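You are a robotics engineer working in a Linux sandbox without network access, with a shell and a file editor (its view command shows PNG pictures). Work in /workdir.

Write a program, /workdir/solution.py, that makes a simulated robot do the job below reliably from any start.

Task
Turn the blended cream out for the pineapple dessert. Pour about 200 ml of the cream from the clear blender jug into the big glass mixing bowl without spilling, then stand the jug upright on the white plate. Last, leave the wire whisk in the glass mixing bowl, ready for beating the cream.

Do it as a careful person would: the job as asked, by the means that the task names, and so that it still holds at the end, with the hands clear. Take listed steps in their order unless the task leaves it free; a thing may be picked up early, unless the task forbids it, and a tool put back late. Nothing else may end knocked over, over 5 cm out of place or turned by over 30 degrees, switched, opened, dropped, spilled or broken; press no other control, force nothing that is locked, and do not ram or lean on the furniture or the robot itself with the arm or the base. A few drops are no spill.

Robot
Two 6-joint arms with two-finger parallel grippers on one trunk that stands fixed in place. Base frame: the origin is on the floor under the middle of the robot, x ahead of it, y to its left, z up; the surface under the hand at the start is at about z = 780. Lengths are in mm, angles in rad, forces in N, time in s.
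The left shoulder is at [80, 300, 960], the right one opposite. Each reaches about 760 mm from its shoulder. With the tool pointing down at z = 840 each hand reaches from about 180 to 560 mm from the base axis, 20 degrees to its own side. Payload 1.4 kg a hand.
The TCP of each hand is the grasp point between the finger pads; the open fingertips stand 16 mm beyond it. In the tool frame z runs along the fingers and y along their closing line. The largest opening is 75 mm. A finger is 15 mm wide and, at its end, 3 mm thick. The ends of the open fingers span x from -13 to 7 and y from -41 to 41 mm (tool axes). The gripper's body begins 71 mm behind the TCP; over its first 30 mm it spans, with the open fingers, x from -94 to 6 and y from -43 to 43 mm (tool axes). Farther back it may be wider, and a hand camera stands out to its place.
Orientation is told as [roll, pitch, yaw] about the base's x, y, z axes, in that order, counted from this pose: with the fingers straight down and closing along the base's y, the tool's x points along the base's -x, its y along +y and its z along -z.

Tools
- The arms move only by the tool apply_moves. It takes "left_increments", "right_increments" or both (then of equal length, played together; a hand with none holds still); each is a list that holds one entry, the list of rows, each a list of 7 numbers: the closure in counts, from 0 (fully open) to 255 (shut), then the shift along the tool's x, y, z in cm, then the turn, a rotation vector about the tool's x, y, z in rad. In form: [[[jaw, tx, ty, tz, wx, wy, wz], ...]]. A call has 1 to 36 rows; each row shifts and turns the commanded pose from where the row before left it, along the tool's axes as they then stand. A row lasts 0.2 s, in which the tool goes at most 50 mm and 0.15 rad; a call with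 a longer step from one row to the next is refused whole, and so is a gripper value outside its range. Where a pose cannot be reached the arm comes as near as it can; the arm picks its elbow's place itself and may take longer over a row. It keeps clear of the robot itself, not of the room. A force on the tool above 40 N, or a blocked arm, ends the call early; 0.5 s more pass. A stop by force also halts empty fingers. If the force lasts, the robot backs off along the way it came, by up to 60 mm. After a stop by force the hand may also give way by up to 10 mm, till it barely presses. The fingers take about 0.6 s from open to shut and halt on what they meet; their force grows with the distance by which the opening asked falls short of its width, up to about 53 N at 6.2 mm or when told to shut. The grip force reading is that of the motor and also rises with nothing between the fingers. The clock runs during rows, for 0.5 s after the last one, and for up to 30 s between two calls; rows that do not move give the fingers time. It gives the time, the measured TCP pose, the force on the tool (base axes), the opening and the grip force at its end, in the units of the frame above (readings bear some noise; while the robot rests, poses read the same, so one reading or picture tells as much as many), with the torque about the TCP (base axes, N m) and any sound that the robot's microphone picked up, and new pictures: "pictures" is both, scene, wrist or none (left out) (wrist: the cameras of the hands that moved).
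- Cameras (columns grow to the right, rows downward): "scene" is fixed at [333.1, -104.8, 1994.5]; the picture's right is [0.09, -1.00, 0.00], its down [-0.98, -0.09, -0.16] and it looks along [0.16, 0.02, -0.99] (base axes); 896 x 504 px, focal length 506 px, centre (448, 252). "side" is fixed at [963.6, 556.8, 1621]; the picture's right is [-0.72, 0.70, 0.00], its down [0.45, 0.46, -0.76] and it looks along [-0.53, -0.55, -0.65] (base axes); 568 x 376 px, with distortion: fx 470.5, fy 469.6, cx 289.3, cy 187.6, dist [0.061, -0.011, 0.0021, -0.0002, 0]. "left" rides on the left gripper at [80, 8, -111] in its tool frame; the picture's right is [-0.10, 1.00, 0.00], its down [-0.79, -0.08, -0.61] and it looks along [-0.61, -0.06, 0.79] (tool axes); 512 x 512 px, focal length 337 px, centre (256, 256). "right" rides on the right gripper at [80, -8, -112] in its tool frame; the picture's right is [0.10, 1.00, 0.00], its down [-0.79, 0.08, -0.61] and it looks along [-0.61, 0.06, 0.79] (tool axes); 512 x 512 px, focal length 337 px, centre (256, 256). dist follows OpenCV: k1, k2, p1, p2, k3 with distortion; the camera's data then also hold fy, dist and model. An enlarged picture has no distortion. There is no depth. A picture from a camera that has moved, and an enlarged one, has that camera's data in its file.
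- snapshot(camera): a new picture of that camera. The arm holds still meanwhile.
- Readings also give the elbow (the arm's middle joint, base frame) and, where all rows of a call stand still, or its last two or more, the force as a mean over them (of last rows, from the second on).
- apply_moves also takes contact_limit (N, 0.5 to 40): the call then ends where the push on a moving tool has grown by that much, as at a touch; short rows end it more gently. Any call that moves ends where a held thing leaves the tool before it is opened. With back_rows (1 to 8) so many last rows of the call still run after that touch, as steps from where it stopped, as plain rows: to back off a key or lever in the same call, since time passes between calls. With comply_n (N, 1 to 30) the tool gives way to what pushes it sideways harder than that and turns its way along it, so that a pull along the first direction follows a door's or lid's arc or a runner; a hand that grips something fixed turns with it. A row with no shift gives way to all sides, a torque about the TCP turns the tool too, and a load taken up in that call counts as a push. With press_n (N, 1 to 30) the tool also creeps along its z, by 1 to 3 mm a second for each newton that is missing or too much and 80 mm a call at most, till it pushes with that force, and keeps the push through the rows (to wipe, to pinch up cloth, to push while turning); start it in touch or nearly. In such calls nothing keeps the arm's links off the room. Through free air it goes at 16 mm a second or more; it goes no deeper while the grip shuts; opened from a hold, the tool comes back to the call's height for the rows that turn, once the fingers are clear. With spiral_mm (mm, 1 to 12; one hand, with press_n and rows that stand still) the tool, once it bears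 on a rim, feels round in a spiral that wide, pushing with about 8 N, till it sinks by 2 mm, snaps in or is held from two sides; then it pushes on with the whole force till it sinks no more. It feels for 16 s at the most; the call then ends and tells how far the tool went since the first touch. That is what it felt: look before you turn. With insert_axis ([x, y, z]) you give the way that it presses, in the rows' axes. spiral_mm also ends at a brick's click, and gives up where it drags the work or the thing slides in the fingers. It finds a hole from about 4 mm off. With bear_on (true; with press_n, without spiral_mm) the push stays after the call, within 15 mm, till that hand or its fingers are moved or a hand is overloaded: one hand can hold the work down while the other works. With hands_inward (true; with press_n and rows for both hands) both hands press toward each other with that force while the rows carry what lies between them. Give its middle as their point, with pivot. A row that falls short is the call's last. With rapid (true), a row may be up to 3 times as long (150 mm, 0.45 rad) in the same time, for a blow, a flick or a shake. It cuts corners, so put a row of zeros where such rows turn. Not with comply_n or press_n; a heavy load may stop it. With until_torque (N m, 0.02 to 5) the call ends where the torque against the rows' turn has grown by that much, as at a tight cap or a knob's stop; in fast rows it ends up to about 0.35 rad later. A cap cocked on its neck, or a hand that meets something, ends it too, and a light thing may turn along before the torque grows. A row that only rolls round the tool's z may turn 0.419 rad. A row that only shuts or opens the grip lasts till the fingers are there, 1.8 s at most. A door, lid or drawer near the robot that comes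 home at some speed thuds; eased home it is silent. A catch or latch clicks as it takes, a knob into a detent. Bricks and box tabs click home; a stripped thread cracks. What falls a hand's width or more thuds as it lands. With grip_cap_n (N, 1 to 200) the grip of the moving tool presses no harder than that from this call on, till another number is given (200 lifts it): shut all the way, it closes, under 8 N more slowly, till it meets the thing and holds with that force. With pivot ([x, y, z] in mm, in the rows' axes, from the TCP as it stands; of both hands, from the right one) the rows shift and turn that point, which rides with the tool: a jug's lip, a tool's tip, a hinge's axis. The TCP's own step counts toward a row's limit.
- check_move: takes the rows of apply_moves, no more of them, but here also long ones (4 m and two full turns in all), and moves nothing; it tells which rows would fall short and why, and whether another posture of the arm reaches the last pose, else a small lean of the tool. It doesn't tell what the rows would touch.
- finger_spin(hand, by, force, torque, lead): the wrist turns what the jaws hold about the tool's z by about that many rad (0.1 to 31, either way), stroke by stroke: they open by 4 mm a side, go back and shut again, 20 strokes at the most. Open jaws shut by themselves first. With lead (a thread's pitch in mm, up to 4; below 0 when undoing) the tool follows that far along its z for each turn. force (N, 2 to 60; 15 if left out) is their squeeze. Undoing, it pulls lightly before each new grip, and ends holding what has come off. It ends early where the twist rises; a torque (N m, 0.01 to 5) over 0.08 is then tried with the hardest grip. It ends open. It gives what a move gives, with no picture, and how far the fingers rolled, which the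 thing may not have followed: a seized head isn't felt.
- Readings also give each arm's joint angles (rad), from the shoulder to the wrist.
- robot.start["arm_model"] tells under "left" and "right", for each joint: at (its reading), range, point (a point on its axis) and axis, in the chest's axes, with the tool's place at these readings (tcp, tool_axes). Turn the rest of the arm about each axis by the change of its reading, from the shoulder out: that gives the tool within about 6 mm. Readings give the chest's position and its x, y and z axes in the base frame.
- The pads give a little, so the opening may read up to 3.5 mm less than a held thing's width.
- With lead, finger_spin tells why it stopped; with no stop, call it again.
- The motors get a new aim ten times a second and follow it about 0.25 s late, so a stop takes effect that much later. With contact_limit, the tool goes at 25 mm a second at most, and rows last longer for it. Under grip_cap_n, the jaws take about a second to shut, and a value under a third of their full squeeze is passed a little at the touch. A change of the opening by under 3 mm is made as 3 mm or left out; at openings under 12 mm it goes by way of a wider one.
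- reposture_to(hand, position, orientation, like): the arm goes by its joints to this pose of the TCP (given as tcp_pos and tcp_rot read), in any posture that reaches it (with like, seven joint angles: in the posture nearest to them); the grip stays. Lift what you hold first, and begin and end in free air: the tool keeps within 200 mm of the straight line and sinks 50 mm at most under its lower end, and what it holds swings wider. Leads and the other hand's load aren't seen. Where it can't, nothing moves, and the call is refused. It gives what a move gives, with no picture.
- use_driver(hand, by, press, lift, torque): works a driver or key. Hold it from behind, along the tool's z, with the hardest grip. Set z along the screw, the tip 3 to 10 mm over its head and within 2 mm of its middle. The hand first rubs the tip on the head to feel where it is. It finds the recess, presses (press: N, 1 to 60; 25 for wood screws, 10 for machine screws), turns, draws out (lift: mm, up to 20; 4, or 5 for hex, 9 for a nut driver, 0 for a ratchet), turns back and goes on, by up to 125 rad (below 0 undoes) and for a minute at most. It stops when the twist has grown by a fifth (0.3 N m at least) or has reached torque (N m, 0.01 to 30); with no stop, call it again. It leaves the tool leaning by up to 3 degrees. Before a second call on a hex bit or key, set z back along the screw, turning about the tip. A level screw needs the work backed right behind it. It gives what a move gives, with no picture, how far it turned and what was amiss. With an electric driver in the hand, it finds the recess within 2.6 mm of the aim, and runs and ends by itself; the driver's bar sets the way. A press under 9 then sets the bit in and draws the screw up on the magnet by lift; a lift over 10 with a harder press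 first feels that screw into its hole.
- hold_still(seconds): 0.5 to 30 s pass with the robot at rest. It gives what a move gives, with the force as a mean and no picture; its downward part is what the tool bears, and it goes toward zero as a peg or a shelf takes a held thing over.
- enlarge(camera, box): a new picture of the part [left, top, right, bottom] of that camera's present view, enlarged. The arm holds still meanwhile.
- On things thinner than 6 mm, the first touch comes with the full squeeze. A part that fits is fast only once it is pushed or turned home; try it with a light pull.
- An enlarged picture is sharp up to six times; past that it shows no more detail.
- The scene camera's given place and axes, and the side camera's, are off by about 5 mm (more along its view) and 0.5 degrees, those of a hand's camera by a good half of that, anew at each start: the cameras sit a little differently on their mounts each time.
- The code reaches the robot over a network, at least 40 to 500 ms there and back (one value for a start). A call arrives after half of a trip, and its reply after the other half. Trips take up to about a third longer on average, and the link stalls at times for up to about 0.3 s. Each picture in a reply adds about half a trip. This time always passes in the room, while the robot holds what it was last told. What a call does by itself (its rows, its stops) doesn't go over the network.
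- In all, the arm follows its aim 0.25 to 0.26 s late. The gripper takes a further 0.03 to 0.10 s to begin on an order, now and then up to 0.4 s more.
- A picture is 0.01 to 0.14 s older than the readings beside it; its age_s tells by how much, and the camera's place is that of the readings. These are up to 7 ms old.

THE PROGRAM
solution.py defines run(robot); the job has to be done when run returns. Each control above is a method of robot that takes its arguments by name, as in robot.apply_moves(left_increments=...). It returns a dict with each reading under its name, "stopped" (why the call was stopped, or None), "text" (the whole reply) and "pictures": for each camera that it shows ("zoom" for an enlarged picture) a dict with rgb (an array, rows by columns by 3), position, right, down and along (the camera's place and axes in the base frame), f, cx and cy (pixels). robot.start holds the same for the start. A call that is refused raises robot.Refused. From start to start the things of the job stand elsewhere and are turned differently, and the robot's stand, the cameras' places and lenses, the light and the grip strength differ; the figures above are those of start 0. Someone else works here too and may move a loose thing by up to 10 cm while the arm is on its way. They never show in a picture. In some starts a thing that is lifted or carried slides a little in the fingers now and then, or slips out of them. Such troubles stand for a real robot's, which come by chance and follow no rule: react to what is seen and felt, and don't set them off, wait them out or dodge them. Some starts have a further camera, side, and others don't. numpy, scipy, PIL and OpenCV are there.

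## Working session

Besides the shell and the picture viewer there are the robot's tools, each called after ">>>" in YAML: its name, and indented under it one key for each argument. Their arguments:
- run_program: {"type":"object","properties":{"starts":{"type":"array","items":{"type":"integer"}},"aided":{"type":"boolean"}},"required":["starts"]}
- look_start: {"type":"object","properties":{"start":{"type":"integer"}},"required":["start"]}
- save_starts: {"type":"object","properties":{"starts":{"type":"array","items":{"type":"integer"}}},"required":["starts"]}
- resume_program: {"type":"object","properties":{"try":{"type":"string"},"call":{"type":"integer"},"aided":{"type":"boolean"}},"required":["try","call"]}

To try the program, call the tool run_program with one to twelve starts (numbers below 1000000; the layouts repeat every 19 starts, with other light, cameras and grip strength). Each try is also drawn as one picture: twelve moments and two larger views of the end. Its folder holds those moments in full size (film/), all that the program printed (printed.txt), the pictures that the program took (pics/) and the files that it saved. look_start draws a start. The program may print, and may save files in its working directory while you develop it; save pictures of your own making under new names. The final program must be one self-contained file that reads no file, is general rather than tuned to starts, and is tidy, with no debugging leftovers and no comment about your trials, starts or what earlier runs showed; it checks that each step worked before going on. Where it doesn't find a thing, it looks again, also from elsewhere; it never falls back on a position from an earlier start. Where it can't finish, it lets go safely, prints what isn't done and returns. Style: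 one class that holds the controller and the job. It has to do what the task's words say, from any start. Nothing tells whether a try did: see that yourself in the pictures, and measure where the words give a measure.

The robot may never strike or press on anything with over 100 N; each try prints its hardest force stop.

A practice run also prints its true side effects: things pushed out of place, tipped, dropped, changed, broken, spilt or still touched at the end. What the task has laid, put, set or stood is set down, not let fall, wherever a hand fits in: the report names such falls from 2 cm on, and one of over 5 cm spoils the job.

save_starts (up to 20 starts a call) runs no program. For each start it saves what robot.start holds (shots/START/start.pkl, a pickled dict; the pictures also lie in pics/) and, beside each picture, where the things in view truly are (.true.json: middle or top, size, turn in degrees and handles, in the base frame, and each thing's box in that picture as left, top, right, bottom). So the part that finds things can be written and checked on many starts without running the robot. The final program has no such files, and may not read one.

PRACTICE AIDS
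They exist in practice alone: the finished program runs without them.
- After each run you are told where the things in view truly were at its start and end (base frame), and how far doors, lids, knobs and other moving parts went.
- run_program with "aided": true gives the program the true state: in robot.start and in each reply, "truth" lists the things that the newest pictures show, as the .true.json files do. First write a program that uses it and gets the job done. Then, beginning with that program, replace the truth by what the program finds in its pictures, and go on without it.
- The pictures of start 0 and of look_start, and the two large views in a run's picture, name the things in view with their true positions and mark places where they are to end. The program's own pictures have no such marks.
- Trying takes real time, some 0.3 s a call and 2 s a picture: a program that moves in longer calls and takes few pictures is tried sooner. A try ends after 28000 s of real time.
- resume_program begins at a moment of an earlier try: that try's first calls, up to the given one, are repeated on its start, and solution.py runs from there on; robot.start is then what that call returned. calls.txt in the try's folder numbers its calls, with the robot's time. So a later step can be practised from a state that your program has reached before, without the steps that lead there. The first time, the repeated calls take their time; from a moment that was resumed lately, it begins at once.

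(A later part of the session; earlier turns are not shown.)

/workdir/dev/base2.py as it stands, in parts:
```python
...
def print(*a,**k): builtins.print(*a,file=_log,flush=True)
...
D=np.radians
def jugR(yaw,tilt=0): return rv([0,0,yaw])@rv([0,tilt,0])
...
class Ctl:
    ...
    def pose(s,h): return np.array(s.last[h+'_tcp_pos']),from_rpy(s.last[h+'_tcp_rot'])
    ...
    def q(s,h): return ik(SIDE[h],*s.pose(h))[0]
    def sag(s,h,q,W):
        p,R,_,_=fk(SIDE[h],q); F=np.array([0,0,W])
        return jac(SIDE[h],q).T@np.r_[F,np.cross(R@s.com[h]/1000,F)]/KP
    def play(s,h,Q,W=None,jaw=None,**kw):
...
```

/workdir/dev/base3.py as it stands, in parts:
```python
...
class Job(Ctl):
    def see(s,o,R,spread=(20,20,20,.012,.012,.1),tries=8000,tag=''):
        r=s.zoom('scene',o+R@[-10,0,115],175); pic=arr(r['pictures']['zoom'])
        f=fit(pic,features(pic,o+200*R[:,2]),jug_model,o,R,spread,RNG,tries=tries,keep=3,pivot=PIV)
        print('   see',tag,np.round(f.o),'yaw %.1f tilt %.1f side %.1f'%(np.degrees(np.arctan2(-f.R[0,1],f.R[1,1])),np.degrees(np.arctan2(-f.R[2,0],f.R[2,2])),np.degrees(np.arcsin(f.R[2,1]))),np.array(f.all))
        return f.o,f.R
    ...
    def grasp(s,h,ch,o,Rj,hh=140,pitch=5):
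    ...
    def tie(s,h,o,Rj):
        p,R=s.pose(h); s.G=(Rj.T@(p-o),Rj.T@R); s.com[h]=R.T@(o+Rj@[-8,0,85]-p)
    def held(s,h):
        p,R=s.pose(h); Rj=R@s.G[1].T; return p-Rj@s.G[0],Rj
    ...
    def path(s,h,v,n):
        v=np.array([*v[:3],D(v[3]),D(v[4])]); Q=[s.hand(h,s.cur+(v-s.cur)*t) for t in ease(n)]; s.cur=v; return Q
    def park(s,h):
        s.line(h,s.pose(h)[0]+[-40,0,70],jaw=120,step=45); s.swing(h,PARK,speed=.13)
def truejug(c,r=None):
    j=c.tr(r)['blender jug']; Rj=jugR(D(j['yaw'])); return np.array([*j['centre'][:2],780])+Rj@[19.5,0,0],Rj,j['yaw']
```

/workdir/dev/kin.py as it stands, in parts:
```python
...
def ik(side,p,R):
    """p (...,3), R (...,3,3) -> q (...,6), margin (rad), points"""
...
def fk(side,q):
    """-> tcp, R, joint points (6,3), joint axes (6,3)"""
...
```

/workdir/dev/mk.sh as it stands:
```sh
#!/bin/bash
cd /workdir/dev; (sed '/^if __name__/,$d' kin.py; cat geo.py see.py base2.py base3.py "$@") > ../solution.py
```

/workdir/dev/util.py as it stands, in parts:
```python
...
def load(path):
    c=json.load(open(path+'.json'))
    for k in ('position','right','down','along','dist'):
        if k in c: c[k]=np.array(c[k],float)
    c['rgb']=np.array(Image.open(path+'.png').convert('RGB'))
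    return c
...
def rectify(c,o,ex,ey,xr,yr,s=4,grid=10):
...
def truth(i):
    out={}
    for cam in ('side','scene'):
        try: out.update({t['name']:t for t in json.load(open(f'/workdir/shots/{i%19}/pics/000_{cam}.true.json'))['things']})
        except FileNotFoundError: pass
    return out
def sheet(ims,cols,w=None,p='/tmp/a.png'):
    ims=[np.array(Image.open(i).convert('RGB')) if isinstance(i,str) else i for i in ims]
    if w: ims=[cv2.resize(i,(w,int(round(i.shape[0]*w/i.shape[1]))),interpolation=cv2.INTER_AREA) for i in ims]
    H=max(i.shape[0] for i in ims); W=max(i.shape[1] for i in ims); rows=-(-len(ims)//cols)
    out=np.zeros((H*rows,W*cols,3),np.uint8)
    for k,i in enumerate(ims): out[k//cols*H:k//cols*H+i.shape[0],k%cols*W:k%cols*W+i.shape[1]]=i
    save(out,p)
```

>>> run_program:
  starts: [5]
  aided: true

```text
start 5: the program ran to its end; ended at 97 s after 48 calls; force stops 0; side effects: jug is still touched; picture: runs/022_start5/film.png
truly, at the start (base frame, mm): blender jug middle [638.0, 4.0, 891.0], turned -79.0 degrees; glass mixing bowl middle [583.0, -256.0, 830.0], turned 177.0 degrees; side plate middle [457.0, 320.0, 790.0], turned -130.0 degrees; whisk middle [410.0, -30.0, 807.0], turned -90.0 degrees; teaspoon middle [742.0, 224.0, 834.0], turned -75.0 degrees; small black cup middle [748.0, 195.0, 808.0], turned -90.0 degrees; filler cap middle [715.0, 500.0, 801.0], turned -70.0 degrees; drinking glass middle [758.0, -190.0, 826.0], turned -90.0 degrees; blender lid middle [715.0, 500.0, 792.0], turned -70.0 degrees
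truly, at the end (base frame, mm): blender jug middle [500.0, -4.0, 899.0], turned -41.0 degrees; glass mixing bowl middle [583.0, -256.0, 830.0], turned 177.0 degrees; side plate middle [457.0, 320.0, 790.0], turned -130.0 degrees; whisk middle [410.0, -30.0, 807.0], turned -90.0 degrees; blender speed dial middle [757.0, 9.0, 857.0], turned to 0.0 degrees (shut 0.0, open 135.0); pulse button middle [763.0, 4.0, 818.0], slid to -0.0 (shut 0.0, open 3.0); teaspoon middle [742.0, 224.0, 834.0], turned -75.0 degrees; small black cup middle [748.0, 195.0, 808.0], turned -90.0 degrees; blender base middle [845.0, 9.0, 857.0], turned -90.0 degrees; drinking glass middle [758.0, -190.0, 826.0], turned -90.0 degrees
truly, parts that move: blender speed dial turns from 0 (shut) to 135 (open) degrees: 0 at the start, 0 to 0 on the way, 0 at the end; pulse button slides from 0 (shut) to 3 (open) mm: -0 at the start, -0 to -0 on the way, -0 at the end; jug safety pin slides from 0 (shut) to 5 (open) mm: -0 at the start, -0 to -0 on the way, -0 at the end
```

```bash
cd /workdir/runs/022_start5; cat log.txt
```

```text
   see  [635. -18. 779.] yaw -80.7 tilt -0.3 side -0.2 [1.15 1.15 1.15]
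true [641.721 -15.142 780.   ] -79.0
far t=20.1 W=0.0 p=[516.1  74.2 939.2] ep=[ 1.  1. 10.] eR=[ 0.6 -0.4  0. ] q=[ 0.86  0.68  1.83 -0.83 -0.66  0.07] eq=[-0.001 -0.017 -0.008  0.015  0.002  0.002] dq=[-0.001 -0.017 -0.008  0.015  0.002  0.002] F=[-0.6, 0.0, 2.1] gap=40.0 
   wrist [-1.  1. -3.] [ 1.2  0.3 -2.7] [0.82 0.82 0.82]
near t=23.9 W=0.0 p=[552.2  87.9 938.5] ep=[-2.  3.  5.] eR=[ 0.6 -0.3  0.4] q=[ 0.83  0.81  1.62 -0.78 -0.68  0.06] eq=[ 0.005 -0.009  0.001 -0.003  0.003  0.003] dq=[ 0.005 -0.009  0.001 -0.003  0.003  0.003] F=[-7.1, -7.5, 1.8] gap=40.0 
   wrist [ 2.  0. -1.] [-0.1 -0.2  0.4] [0.6  0.59 0.6 ]
close t=27.5 W=0.0 p=[583.6  85.4 934. ] ep=[-1. -2.  3.] eR=[ 0.4 -0.3 -0.5] q=[ 0.79  0.88  1.48 -0.72 -0.64  0.06] eq=[ 0.001 -0.007  0.007 -0.007 -0.009  0.003] dq=[ 0.004 -0.013  0.008 -0.008 -0.007  0.005] F=[-2.4, -2.2, 1.1] gap=40.0 
at t=30.0 W=0.0 p=[632.1  95.3 929.3] ep=[-1.  1.  2.] eR=[ 0.  -0.2 -0. ] q=[ 0.73  1.05  1.18 -0.58 -0.58  0.04] eq=[ 0.003 -0.004  0.005 -0.004 -0.004 -0.002] dq=[ 0.007 -0.015  0.01  -0.011 -0.008  0.002] F=[-6.9, -5.4, 1.6] gap=40.0 
   wrist [-1. -2. -1.] [ 0.1 -0.6  1. ] [0.39 0.39 0.4 ]
grip t=34.9 W=0.0 p=[633.6  91.5 931.1] ep=[ 0. -3.  4.] eR=[-2.4 -0.7 -0.3] q=[ 0.73  1.05  1.17 -0.58 -0.59  0.  ] eq=[ 0.001 -0.006  0.002 -0.003 -0.009 -0.046] dq=[ 0.005 -0.017  0.008 -0.009 -0.014 -0.041] F=[-3.0, -3.3, 1.6] gap=15.0 
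   wrist [ 1. -6.  2.] [-0.1  1.2  2.1] [0.4 0.4 0.4]
   G [-109.   17.  140.] [ 0.4 -3.7 -2.4]
   see  [636. -22. 777.] yaw -80.9 tilt -0.1 side -0.3 [1.04 1.06 1.07]
held t=46.1 W=8.0 p=[587.6  86.7 999. ] ep=[ 3. -4.  6.] eR=[-0.1  0.1  0. ] q=[ 0.87  1.13  0.71 -0.09 -1.23  0.13] eq=[-0.008 -0.011 -0.003  0.014  0.009 -0.003] dq=[-0.008  0.041  0.024  0.034  0.035  0.08 ] F=[-6.7, -7.9, -7.8] gap=14.9 
      JUG [553.0, 6.0, 958.0] -109.0 2 [844.0, 1073.0] [[582.0, 92.0, 1005.0]] {}
   see  [537. -12. 846.] yaw -110.5 tilt 0.6 side -0.3 [1.01 1.02 1.02]
   off [2. 5. 1.] [ 0.8 -0.  -0.5] lag [-6. -4. 39.]
[540, -10, 860, -110, 0]
held t=52.2 W=8.0 p=[ 587.    87.6 1015.5] ep=[ 2. -3.  2.] eR=[-0.1  0.1  0.1] q=[ 0.87  1.13  0.64 -0.02 -1.23  0.13] eq=[-0.006 -0.009  0.008 -0.001  0.008 -0.004] dq=[-0.006  0.043  0.036  0.019  0.034  0.078] F=[-1.2, -2.9, -7.8] gap=15.0 
      JUG [553.0, 8.0, 974.0] -109.0 2 [860.0, 1089.0] [[581.0, 93.0, 1021.0]] {}
   see  [538. -13. 862.] yaw -110.4 tilt 0.2 side 0.2 [1.02 1.02 1.03]
   off [3. 3. 0.] [ 0.2 -0.3 -0.5] lag [-6. -6. 43.]
[540, -10, 840, -110, 0]
held t=57.6 W=8.0 p=[586.   87.8 997.1] ep=[ 1. -3.  4.] eR=[-0.4  0.3 -0. ] q=[ 0.88  1.13  0.71 -0.08 -1.24  0.13] eq=[-0.005 -0.008 -0.004  0.017  0.004 -0.003] dq=[-0.005  0.044  0.024  0.037  0.03   0.08 ] F=[2.3, 3.8, -7.0] gap=15.0 
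      JUG [552.0, 7.0, 956.0] -109.0 1 [843.0, 1070.0] [[580.0, 93.0, 1002.0]] {}
   see  [537. -12. 844.] yaw -110.3 tilt 0.4 side -0.2 [1.01 1.02 1.03]
   off [ 4.  5. -0.] [ 0.9 -0.3 -0.3] lag [-4. -5. 41.]
[540, -10, 840, -100, 0]
held t=62.9 W=8.0 p=[569.7  95.9 981.1] ep=[  3.  -1. -12.] eR=[-0.8  0.5 -0.3] q=[ 0.89  0.97  1.1  -0.36 -1.08  0.07] eq=[-0.004  0.026 -0.008 -0.006 -0.    -0.005] dq=[-0.004  0.078  0.022  0.038  0.018  0.078] F=[11.0, 13.2, -9.7] gap=15.0 
      JUG [548.0, 10.0, 939.0] -99.0 1 [827.0, 1051.0] [[562.0, 99.0, 984.0]] {}
   see  [535. -17. 824.] yaw -101.1 tilt -1.2 side -0.8 [1.05 1.06 1.06]
   off [ 1. -1. -5.] [-0.2  0.5 -0.8] lag [-3. -4. 62.]
[540, -10, 840, -90, 0]
held t=68.1 W=8.0 p=[550.4  99.6 981.2] ep=[  3.  -0. -12.] eR=[-0.7  0.7 -0.3] q=[ 0.89  0.82  1.37 -0.51 -0.91  0.04] eq=[-0.003  0.026 -0.011  0.006 -0.002  0.003] dq=[-0.003  0.077  0.021  0.077  0.013  0.086] F=[7.3, 8.0, -8.5] gap=15.0 
      JUG [543.0, 10.0, 939.0] -89.0 1 [826.0, 1051.0] [[542.0, 101.0, 984.0]] {}
   see  [542. -17. 819.] yaw -90.9 tilt -0.5 side 0.7 [1.   1.   0.99]
   off [  9.  -2. -10.] [ 0.2 -1.5 -0.6] lag [-0. -2. 68.]
[540, -10, 840, -80, 0]
held t=73.6 W=8.0 p=[529.5 102.1 982.5] ep=[  1.   3. -11.] eR=[-0.6  0.7 -0. ] q=[ 0.89  0.7   1.59 -0.62 -0.73  0.02] eq=[ 0.001  0.025 -0.012  0.007 -0.001  0.005] dq=[0.001 0.076 0.022 0.104 0.01  0.088] F=[4.3, 6.7, -9.3] gap=15.0 
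      JUG [535.0, 15.0, 939.0] -79.0 2 [825.0, 1053.0] [[518.0, 103.0, 985.0]] {}
   see  [528.  -6. 827.] yaw -79.8 tilt 0.7 side -1.7 [1.   1.03 1.03]
   off [-4.  6. -3.] [1.  1.1 0.2] lag [ 3. -4. 75.]
[540, -10, 840, -70, 0]
held t=79.0 W=8.0 p=[509.4  98.8 983.7] ep=[-0.  3. -9.] eR=[-0.5  0.6  0.1] q=[ 0.87  0.59  1.77 -0.71 -0.53 -0.  ] eq=[ 0.004  0.021 -0.007  0.001 -0.003  0.003] dq=[0.004 0.073 0.03  0.127 0.007 0.086] F=[3.7, 6.0, -9.2] gap=15.0 
      JUG [529.0, 14.0, 939.0] -69.0 2 [824.0, 1054.0] [[497.0, 97.0, 986.0]] {}
   see  [526.  -9. 824.] yaw -69.8 tilt 0.8 side -2.1 [1.05 1.06 1.06]
   off [-6.  2. -7.] [0.6 1.6 0.1] lag [ 6. -3. 83.]
[540, -10, 840, -60, 0]
held t=84.4 W=8.0 p=[491.5  93.5 986.3] ep=[-0.  5. -7.] eR=[-0.4  0.7  0.2] q=[ 0.83  0.5   1.92 -0.77 -0.32 -0.01] eq=[ 0.006  0.019 -0.014  0.009 -0.002  0.005] dq=[0.006 0.071 0.026 0.162 0.005 0.087] F=[3.7, 5.9, -8.8] gap=15.0 
      JUG [524.0, 13.0, 941.0] -59.0 3 [824.0, 1057.0] [[479.0, 89.0, 989.0]] {}
   see  [524.  -5. 826.] yaw -59.5 tilt 2.0 side -1.6 [1.08 1.08 1.07]
   off [-7.  4. -6.] [1.3 1.7 0.2] lag [ 7. -4. 90.]
[540, -10, 840, -50, 0]
held t=89.9 W=8.0 p=[475.9  82.5 985.9] ep=[ 1.  3. -7.] eR=[-0.2  0.5  0.1] q=[ 0.77  0.43  2.04 -0.83 -0.09 -0.03] eq=[ 0.004  0.022 -0.009 -0.004 -0.003  0.003] dq=[0.004 0.075 0.034 0.173 0.002 0.086] F=[6.1, 7.4, -12.1] gap=14.9 
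      JUG [522.0, 9.0, 940.0] -49.0 3 [823.0, 1058.0] [[464.0, 75.0, 990.0]] {}
   see  [526. -14. 820.] yaw -49.1 tilt 1.7 side -2.3 [1.02 1.03 1.04]
   off [ -7.  -4. -11.] [0.1 2.4 0.8] lag [ 8. -2. 98.]
STOP stopped in row 6 (right hand): the arm was blocked; the commanded pose is now the measured one
[540, -10, 840, -40, 0]
held t=95.6 W=0.0 p=[449.1  66.1 946.5] ep=[ 0.  0. -0.] eR=[ 0. -0. -0.] q=[ 0.7   0.39  2.14 -0.74  0.17  0.  ] eq=[0. 0. 0. 0. 0. 0.] dq=[0. 0. 0. 0. 0. 0.] F=[-0.4, 0.3, -1.7] gap=14.9 stopped in row 6 (right hand): the arm was blocked; the commanded pose is now the measured one
      JUG [500.0, -4.0, 899.0] -41.0 10 [769.0, 1030.0] [[439.0, 56.0, 955.0]] {}
   see  [493. -20. 783.] yaw -41.4 tilt 6.5 side -6.3 [1.08 1.08 1.08]
   off [-5.  3. -4.] [ 2.9  0.1 -2.6] lag [0. 0. 0.]
```

```bash
cd /workdir/dev; cat > e17.py <<'EOF'
def run(robot):
    c=Job(robot); h='right'; o,Rj,yaw=truejug(c)
    c.park('left'); c.park(h)
    o1,R1=c.see(o,Rj)
    c.grasp(h,1,o,Rj)
    o2,R2=c.see(o1,R1); off=o1-o; o=o2-off; c.tie(h,o,R2)
    c.cur=np.array([*o,D(yaw),0]); Wt=8.5
    def lag(q): return np.linalg.norm(fk(-1,q+c.sag(h,q,Wt))[0]-fk(-1,q)[0])
    def rep(t): c.rep(h,t); print('   lag',np.round(np.linalg.norm(c.cmd[h][0]-c.pose(h)[0])))
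    SAFE=[560,-10,820,-105,0]; HI_=[580,-10,820,-45,0]
    def relift():
        c.aim[h]=c.q(h); a,B=c.held(h); c.cur=np.array([*a,np.arctan2(-B[0,1],B[1,1]),0])
        Q=[c.aim[h]]*4+c.path(h,[*a[:2],820,np.degrees(c.cur[3]),0],5)+c.path(h,SAFE,16)
        ok=c.play(h,Q,W=np.r_[2,4,6,8,np.full(21,Wt)]); rep('relift'); return ok
    relift()
    Q=c.path(h,HI_,12); print('planned lag',lag(Q[-1]))
    ok=c.play(h,Q+[Q[-1]]*10+c.path(h,SAFE,12)); rep('T1 mid-call rest')
    if not ok and not relift(): return
    Q=c.path(h,[580,-10,835,-45,0],12)+c.path(h,HI_,1)
    ok=c.play(h,Q); rep('T2 moving last row down')
    if ok:
        ok=c.play(h,c.path(h,[580,-10,835,-45,0],1)); rep('T3 one row up')
    if ok:
        ok=c.play(h,c.path(h,[580,-10,832,-45,0],1)); rep('T4 one short row')
    if ok:
        ok=c.play(h,[c.aim[h]]*3); rep('T5 still rows')
    if ok: c.play(h,c.path(h,SAFE,14))
    elif not relift(): return
    for x in (560,600,630):
        for y in (-90,-80,-70,-60,-50,-40):
            v=np.array([x,-10,820,D(y),0]); q,m=ik(-1,v[:3]+jugR(v[3])@c.G[0],jugR(v[3])@c.G[1])
            if m<.05: continue
            ok=c.play(h,c.path(h,[x,-10,820,y,0],8)); rep(f'{x} {y} {lag(c.aim[h]):.0f}')
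            if not ok: break
        if ok: c.play(h,c.path(h,SAFE,14))
        elif not relift(): return
EOF
./mk.sh e17.py
```

```text
(no output)
```

>>> run_program:
  starts: [5]
  aided: true

```text
start 5: the program ran to its end; ended at 108 s after 34 calls; force stops 0; side effects: jug is still touched; picture: runs/023_start5/film.png
truly, at the start (base frame, mm): blender jug middle [638.0, 4.0, 891.0], turned -79.0 degrees; glass mixing bowl middle [583.0, -256.0, 830.0], turned 177.0 degrees; side plate middle [457.0, 320.0, 790.0], turned -130.0 degrees; whisk middle [410.0, -30.0, 807.0], turned -90.0 degrees; teaspoon middle [742.0, 224.0, 834.0], turned -75.0 degrees; small black cup middle [748.0, 195.0, 808.0], turned -90.0 degrees; filler cap middle [715.0, 500.0, 801.0], turned -70.0 degrees; drinking glass middle [758.0, -190.0, 826.0], turned -90.0 degrees; blender lid middle [715.0, 500.0, 792.0], turned -70.0 degrees
truly, at the end (base frame, mm): blender jug middle [561.0, 7.0, 1001.0], turned -113.0 degrees; glass mixing bowl middle [583.0, -256.0, 830.0], turned 177.0 degrees; side plate middle [457.0, 320.0, 790.0], turned -130.0 degrees; whisk middle [410.0, -30.0, 807.0], turned -90.0 degrees; blender speed dial middle [757.0, 9.0, 857.0], turned to 0.0 degrees (shut 0.0, open 135.0); pulse button middle [763.0, 4.0, 818.0], slid to -0.0 (shut 0.0, open 3.0); teaspoon middle [742.0, 224.0, 834.0], turned -75.0 degrees; small black cup middle [748.0, 195.0, 808.0], turned -90.0 degrees; jug safety pin middle [883.0, 9.0, 919.0], slid to -0.0 (shut 0.0, open 5.0); blender base middle [845.0, 9.0, 857.0], turned -90.0 degrees; pineapple piece middle [860.0, 243.0, 815.0], turned 48.0 degrees; pineapple piece middle [849.0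, 263.0, 814.0], turned 79.0 degrees; drinking glass middle [758.0, -190.0, 826.0], turned -90.0 degrees; pineapple piece middle [882.0, 215.0, 799.0], turned 39.0 degrees; pineapple piece middle [876.0, 242.0, 806.0], turned -31.0 degrees; pineapple piece middle [867.0, 268.0, 814.0], turned 66.0 degrees
truly, parts that move: blender speed dial turns from 0 (shut) to 135 (open) degrees: 0 at the start, 0 to 0 on the way, 0 at the end; pulse button slides from 0 (shut) to 3 (open) mm: -0 at the start, -0 to -0 on the way, -0 at the end; jug safety pin slides from 0 (shut) to 5 (open) mm: -0 at the start, -0 to -0 on the way, -0 at the end
```

```bash
cd /workdir/runs/023_start5; tail -n +12 log.txt | sed -E 's/ eR=[^]]*\]//; s/ eq=[^]]*\]//' | cut -c1-220 | paste -sd' ' | sed -E 's/(lag [0-9.]+) /\1\n/g'
```

```text
   see  [634. -18. 780.] yaw -80.7 tilt 0.7 side -0.6 [1.06 1.04 1.04] relift t=45.4 W=8.5 p=[597.2  90.3 980. ] ep=[ 1. -3.  9.] q=[ 0.85  1.1   0.88 -0.31 -1.11  0.04] dq=[-0.004  0.04   0.036  0.04   0.022  0.077] F=[-10.6, -11.9, -7.4] gap=15.1     lag 45.0
planned lag 105.3009501425065
T1 mid-call rest t=53.2 W=8.5 p=[596.   91.2 980.7] ep=[ 0. -2. 10.] q=[ 0.86  1.09  0.89 -0.3  -1.11  0.05] dq=[-0.002  0.035  0.041  0.042  0.022  0.084] F=[-6.2, -7.9, -7.3] gap=15.1     lag 44.0
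STOP stopped in row 13 (right hand): the arm was blocked; the commanded pose is now the measured one T2 moving last row down t=57.2 W=0.0 p=[496.9  73.5 943.9] ep=[-0. -0. -0.] q=[ 0.67  0.52  1.98 -0.77  0.12 -0.01] dq=[0. 0. 0. 0. 0. 0.] F=[-0.1, 0.2, -1.0] gap=15.0 stopped in row 13 (right hand): the arm was blocked;    lag 0.0
relift t=63.4 W=8.5 p=[ 595.8   87.9 1035.1] ep=[-0. -5. 64.] q=[ 0.86  1.07  0.88 -0.58 -1.16 -0.14] dq=[ 0.004  0.017  0.032 -0.237 -0.019 -0.105] F=[-0.9, -1.7, -7.0] gap=15.0     lag 10.0
560 -90 64 t=65.9 W=8.5 p=[ 573.    96.6 1012.3] ep=[ 5. -2. 41.] q=[ 0.86  0.88  1.32 -0.77 -0.9  -0.12] dq=[ 0.003  0.059  0.019 -0.121 -0.022 -0.042] F=[7.6, 9.4, -10.7] gap=15.0     lag 23.0
560 -80 73 t=68.5 W=8.5 p=[ 551.9  100.  1012. ] ep=[ 3.  1. 41.] q=[ 0.86  0.75  1.56 -0.85 -0.69 -0.11] dq=[ 0.007  0.048  0.032 -0.055 -0.009 -0.012] F=[4.4, 6.9, -9.4] gap=15.0     lag 32.0
560 -70 83 t=71.0 W=8.5 p=[ 534.7   97.9 1010.2] ep=[ 4.  3. 39.] q=[ 0.83  0.66  1.73 -0.92 -0.49 -0.11] dq=[ 0.007  0.053  0.029 -0.004 -0.007  0.006] F=[3.8, 6.1, -10.1] gap=15.0     lag 43.0
STOP stopped in row 8 (right hand): the arm was blocked; the commanded pose is now the measured one 560 -60 87 t=74.0 W=0.0 p=[504.4  87.5 935.4] ep=[-0. -0. -0.] q=[ 0.8   0.62  1.92 -0.84 -0.28 -0.03] dq=[0. 0. 0. 0. 0. 0.] F=[-2.5, 0.9, -4.9] gap=15.1 stopped in row 8 (right hand): the arm was blocked; the commanded    lag 0.0
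relift t=80.0 W=8.5 p=[ 588.8   85.7 1067.2] ep=[-7. -7. 96.] q=[ 0.87  1.01  0.91 -0.63 -1.15 -0.17] dq=[ 0.011 -0.042  0.061 -0.286 -0.018 -0.141] F=[-6.0, -8.9, -8.9] gap=15.0     lag 43.0
600 -90 72 t=82.5 W=8.5 p=[ 605.2   98.4 1054.4] ep=[-3. -0. 83.] q=[ 0.82  0.93  1.11 -0.68 -0.85 -0.13] dq=[ 0.015  0.003  0.018 -0.114 -0.028 -0.048] F=[4.0, 4.4, -8.8] gap=15.0     lag 13.0
600 -80 81 t=85.1 W=8.5 p=[ 587.5  100.1 1049.4] ep=[-1.  2. 78.] q=[ 0.81  0.8   1.37 -0.77 -0.64 -0.12] dq=[ 0.014  0.001  0.026 -0.047 -0.017 -0.019] F=[8.5, 9.8, -8.5] gap=15.0     lag 8.0
STOP stopped in row 8 (right hand): the arm was blocked; the commanded pose is now the measured one 600 -70 90 t=88.1 W=0.0 p=[564.4  97.4 978.7] ep=[0. 0. 0.] q=[ 0.78  0.74  1.6  -0.73 -0.44 -0.04] dq=[0. 0. 0. 0. 0. 0.] F=[0.8, 1.2, -6.9] gap=15.0 stopped in row 8 (right hand): the arm was blocked; the commanded pos    lag 0.0
relift t=94.1 W=8.5 p=[ 595.1   85.1 1051.6] ep=[-1. -8. 81.] q=[ 0.86  1.05  0.88 -0.59 -1.15 -0.16] dq=[ 0.002 -0.009  0.036 -0.246 -0.014 -0.124] F=[-7.2, -8.6, -7.3] gap=15.0     lag 27.0
630 -90 78 t=96.6 W=8.5 p=[ 636.9   99.2 1049.1] ep=[-1.  0. 78.] q=[ 0.78  1.06  0.88 -0.54 -0.8  -0.12] dq=[ 0.012  0.016  0.006 -0.072 -0.022 -0.03 ] F=[-1.2, -1.7, -9.0] gap=15.0     lag 5.0
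630 -80 88 t=99.1 W=8.5 p=[ 619.8  101.6 1036.5] ep=[ 1.  3. 66.] q=[ 0.77  0.91  1.19 -0.66 -0.6  -0.11] dq=[ 0.012  0.024  0.013 -0.001 -0.015 -0.003] F=[6.4, 7.7, -8.7] gap=15.0     lag 23.0
STOP stopped in row 8 (right hand): the arm was blocked; the commanded pose is now the measured one 630 -70 95 t=102.2 W=0.0 p=[594.4  99.2 956.1] ep=[-0. -0.  0.] q=[ 0.74  0.84  1.44 -0.62 -0.39 -0.03] dq=[0. 0. 0. 0. 0. 0.] F=[0.4, 0.6, -6.5] gap=15.0 stopped in row 8 (right hand): the arm was blocked; the commanded    lag 0.0
relift t=108.1 W=8.5 p=[ 594.5   83.4 1053.8] ep=[ -1. -10.  83.] q=[ 0.86  1.05  0.89 -0.65 -1.16 -0.19] dq=[ 0.003 -0.004  0.041 -0.301 -0.022 -0.158] F=[-5.9, -9.9, -8.2] gap=15.0     lag 29.0
```

```bash
cd /workdir/dev; python -c "
from util import *
L=[]
for k in (9,10,11):
  for i in (0,1,4,7,10):
    L.append(load(f'../runs/021_start{i}/pics/{k:03d}_zoom')['rgb'][:,148:748])
sheet(L,5,360)
"
```

```text
(no output)
```

View /tmp/a.png

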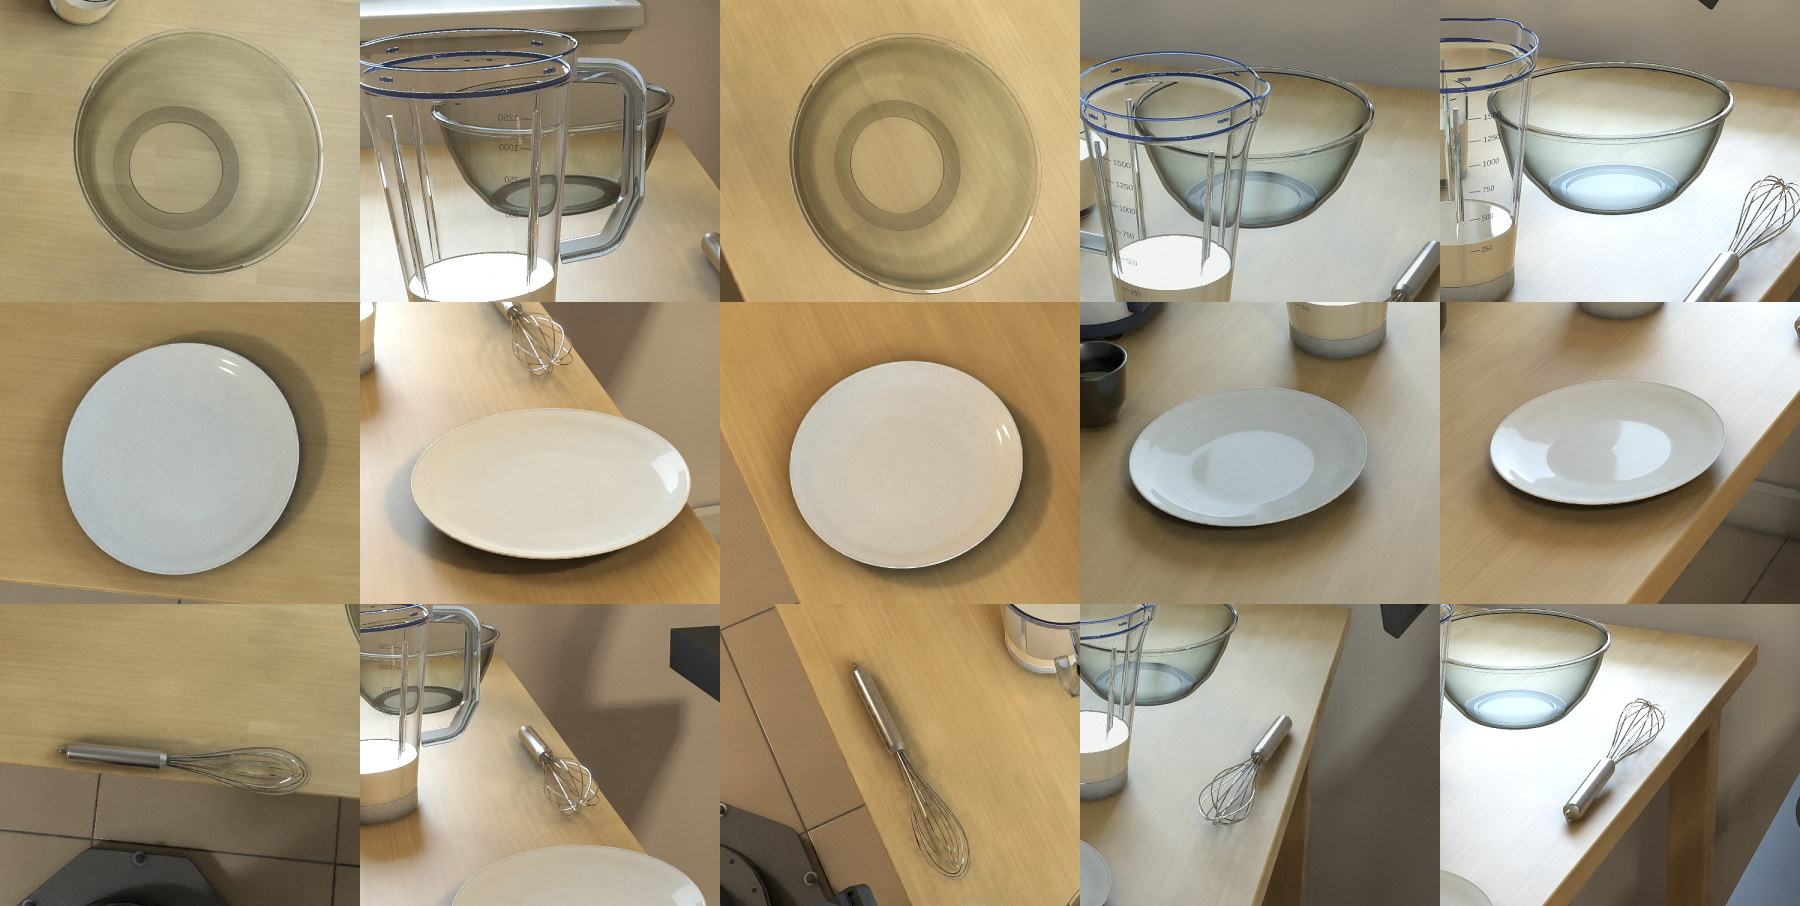

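```bash
cd /workdir/dev; python -c "
from util import *
L=[]
for i in (0,4):
    t=truth(i)['whisk']; y=np.radians(t['yaw']); c=load(f'../runs/021_start{i}/pics/011_zoom')
    L.append(rectify(c,[*t['centre'][:2],800],[np.cos(y),np.sin(y),0],[-np.sin(y),np.cos(y),0],(-160,160),(-50,50),s=2.8,grid=10))
for i in (10,7):
    t=truth(i)['glass mixing bowl']; c=load(f'../runs/021_start{i}/pics/009_zoom'); o=np.array([*t['centre'][:2],780.]); d=o-c['position']; e=np.cross(d,[0,0,1]); e/=np.linalg.norm(e)
    L.append(rectify(c,o,e,[0,0,1],(-160,160),(-40,150),s=2.8,grid=10))
sheet(L,2)
"
```

```text
(no output)
```

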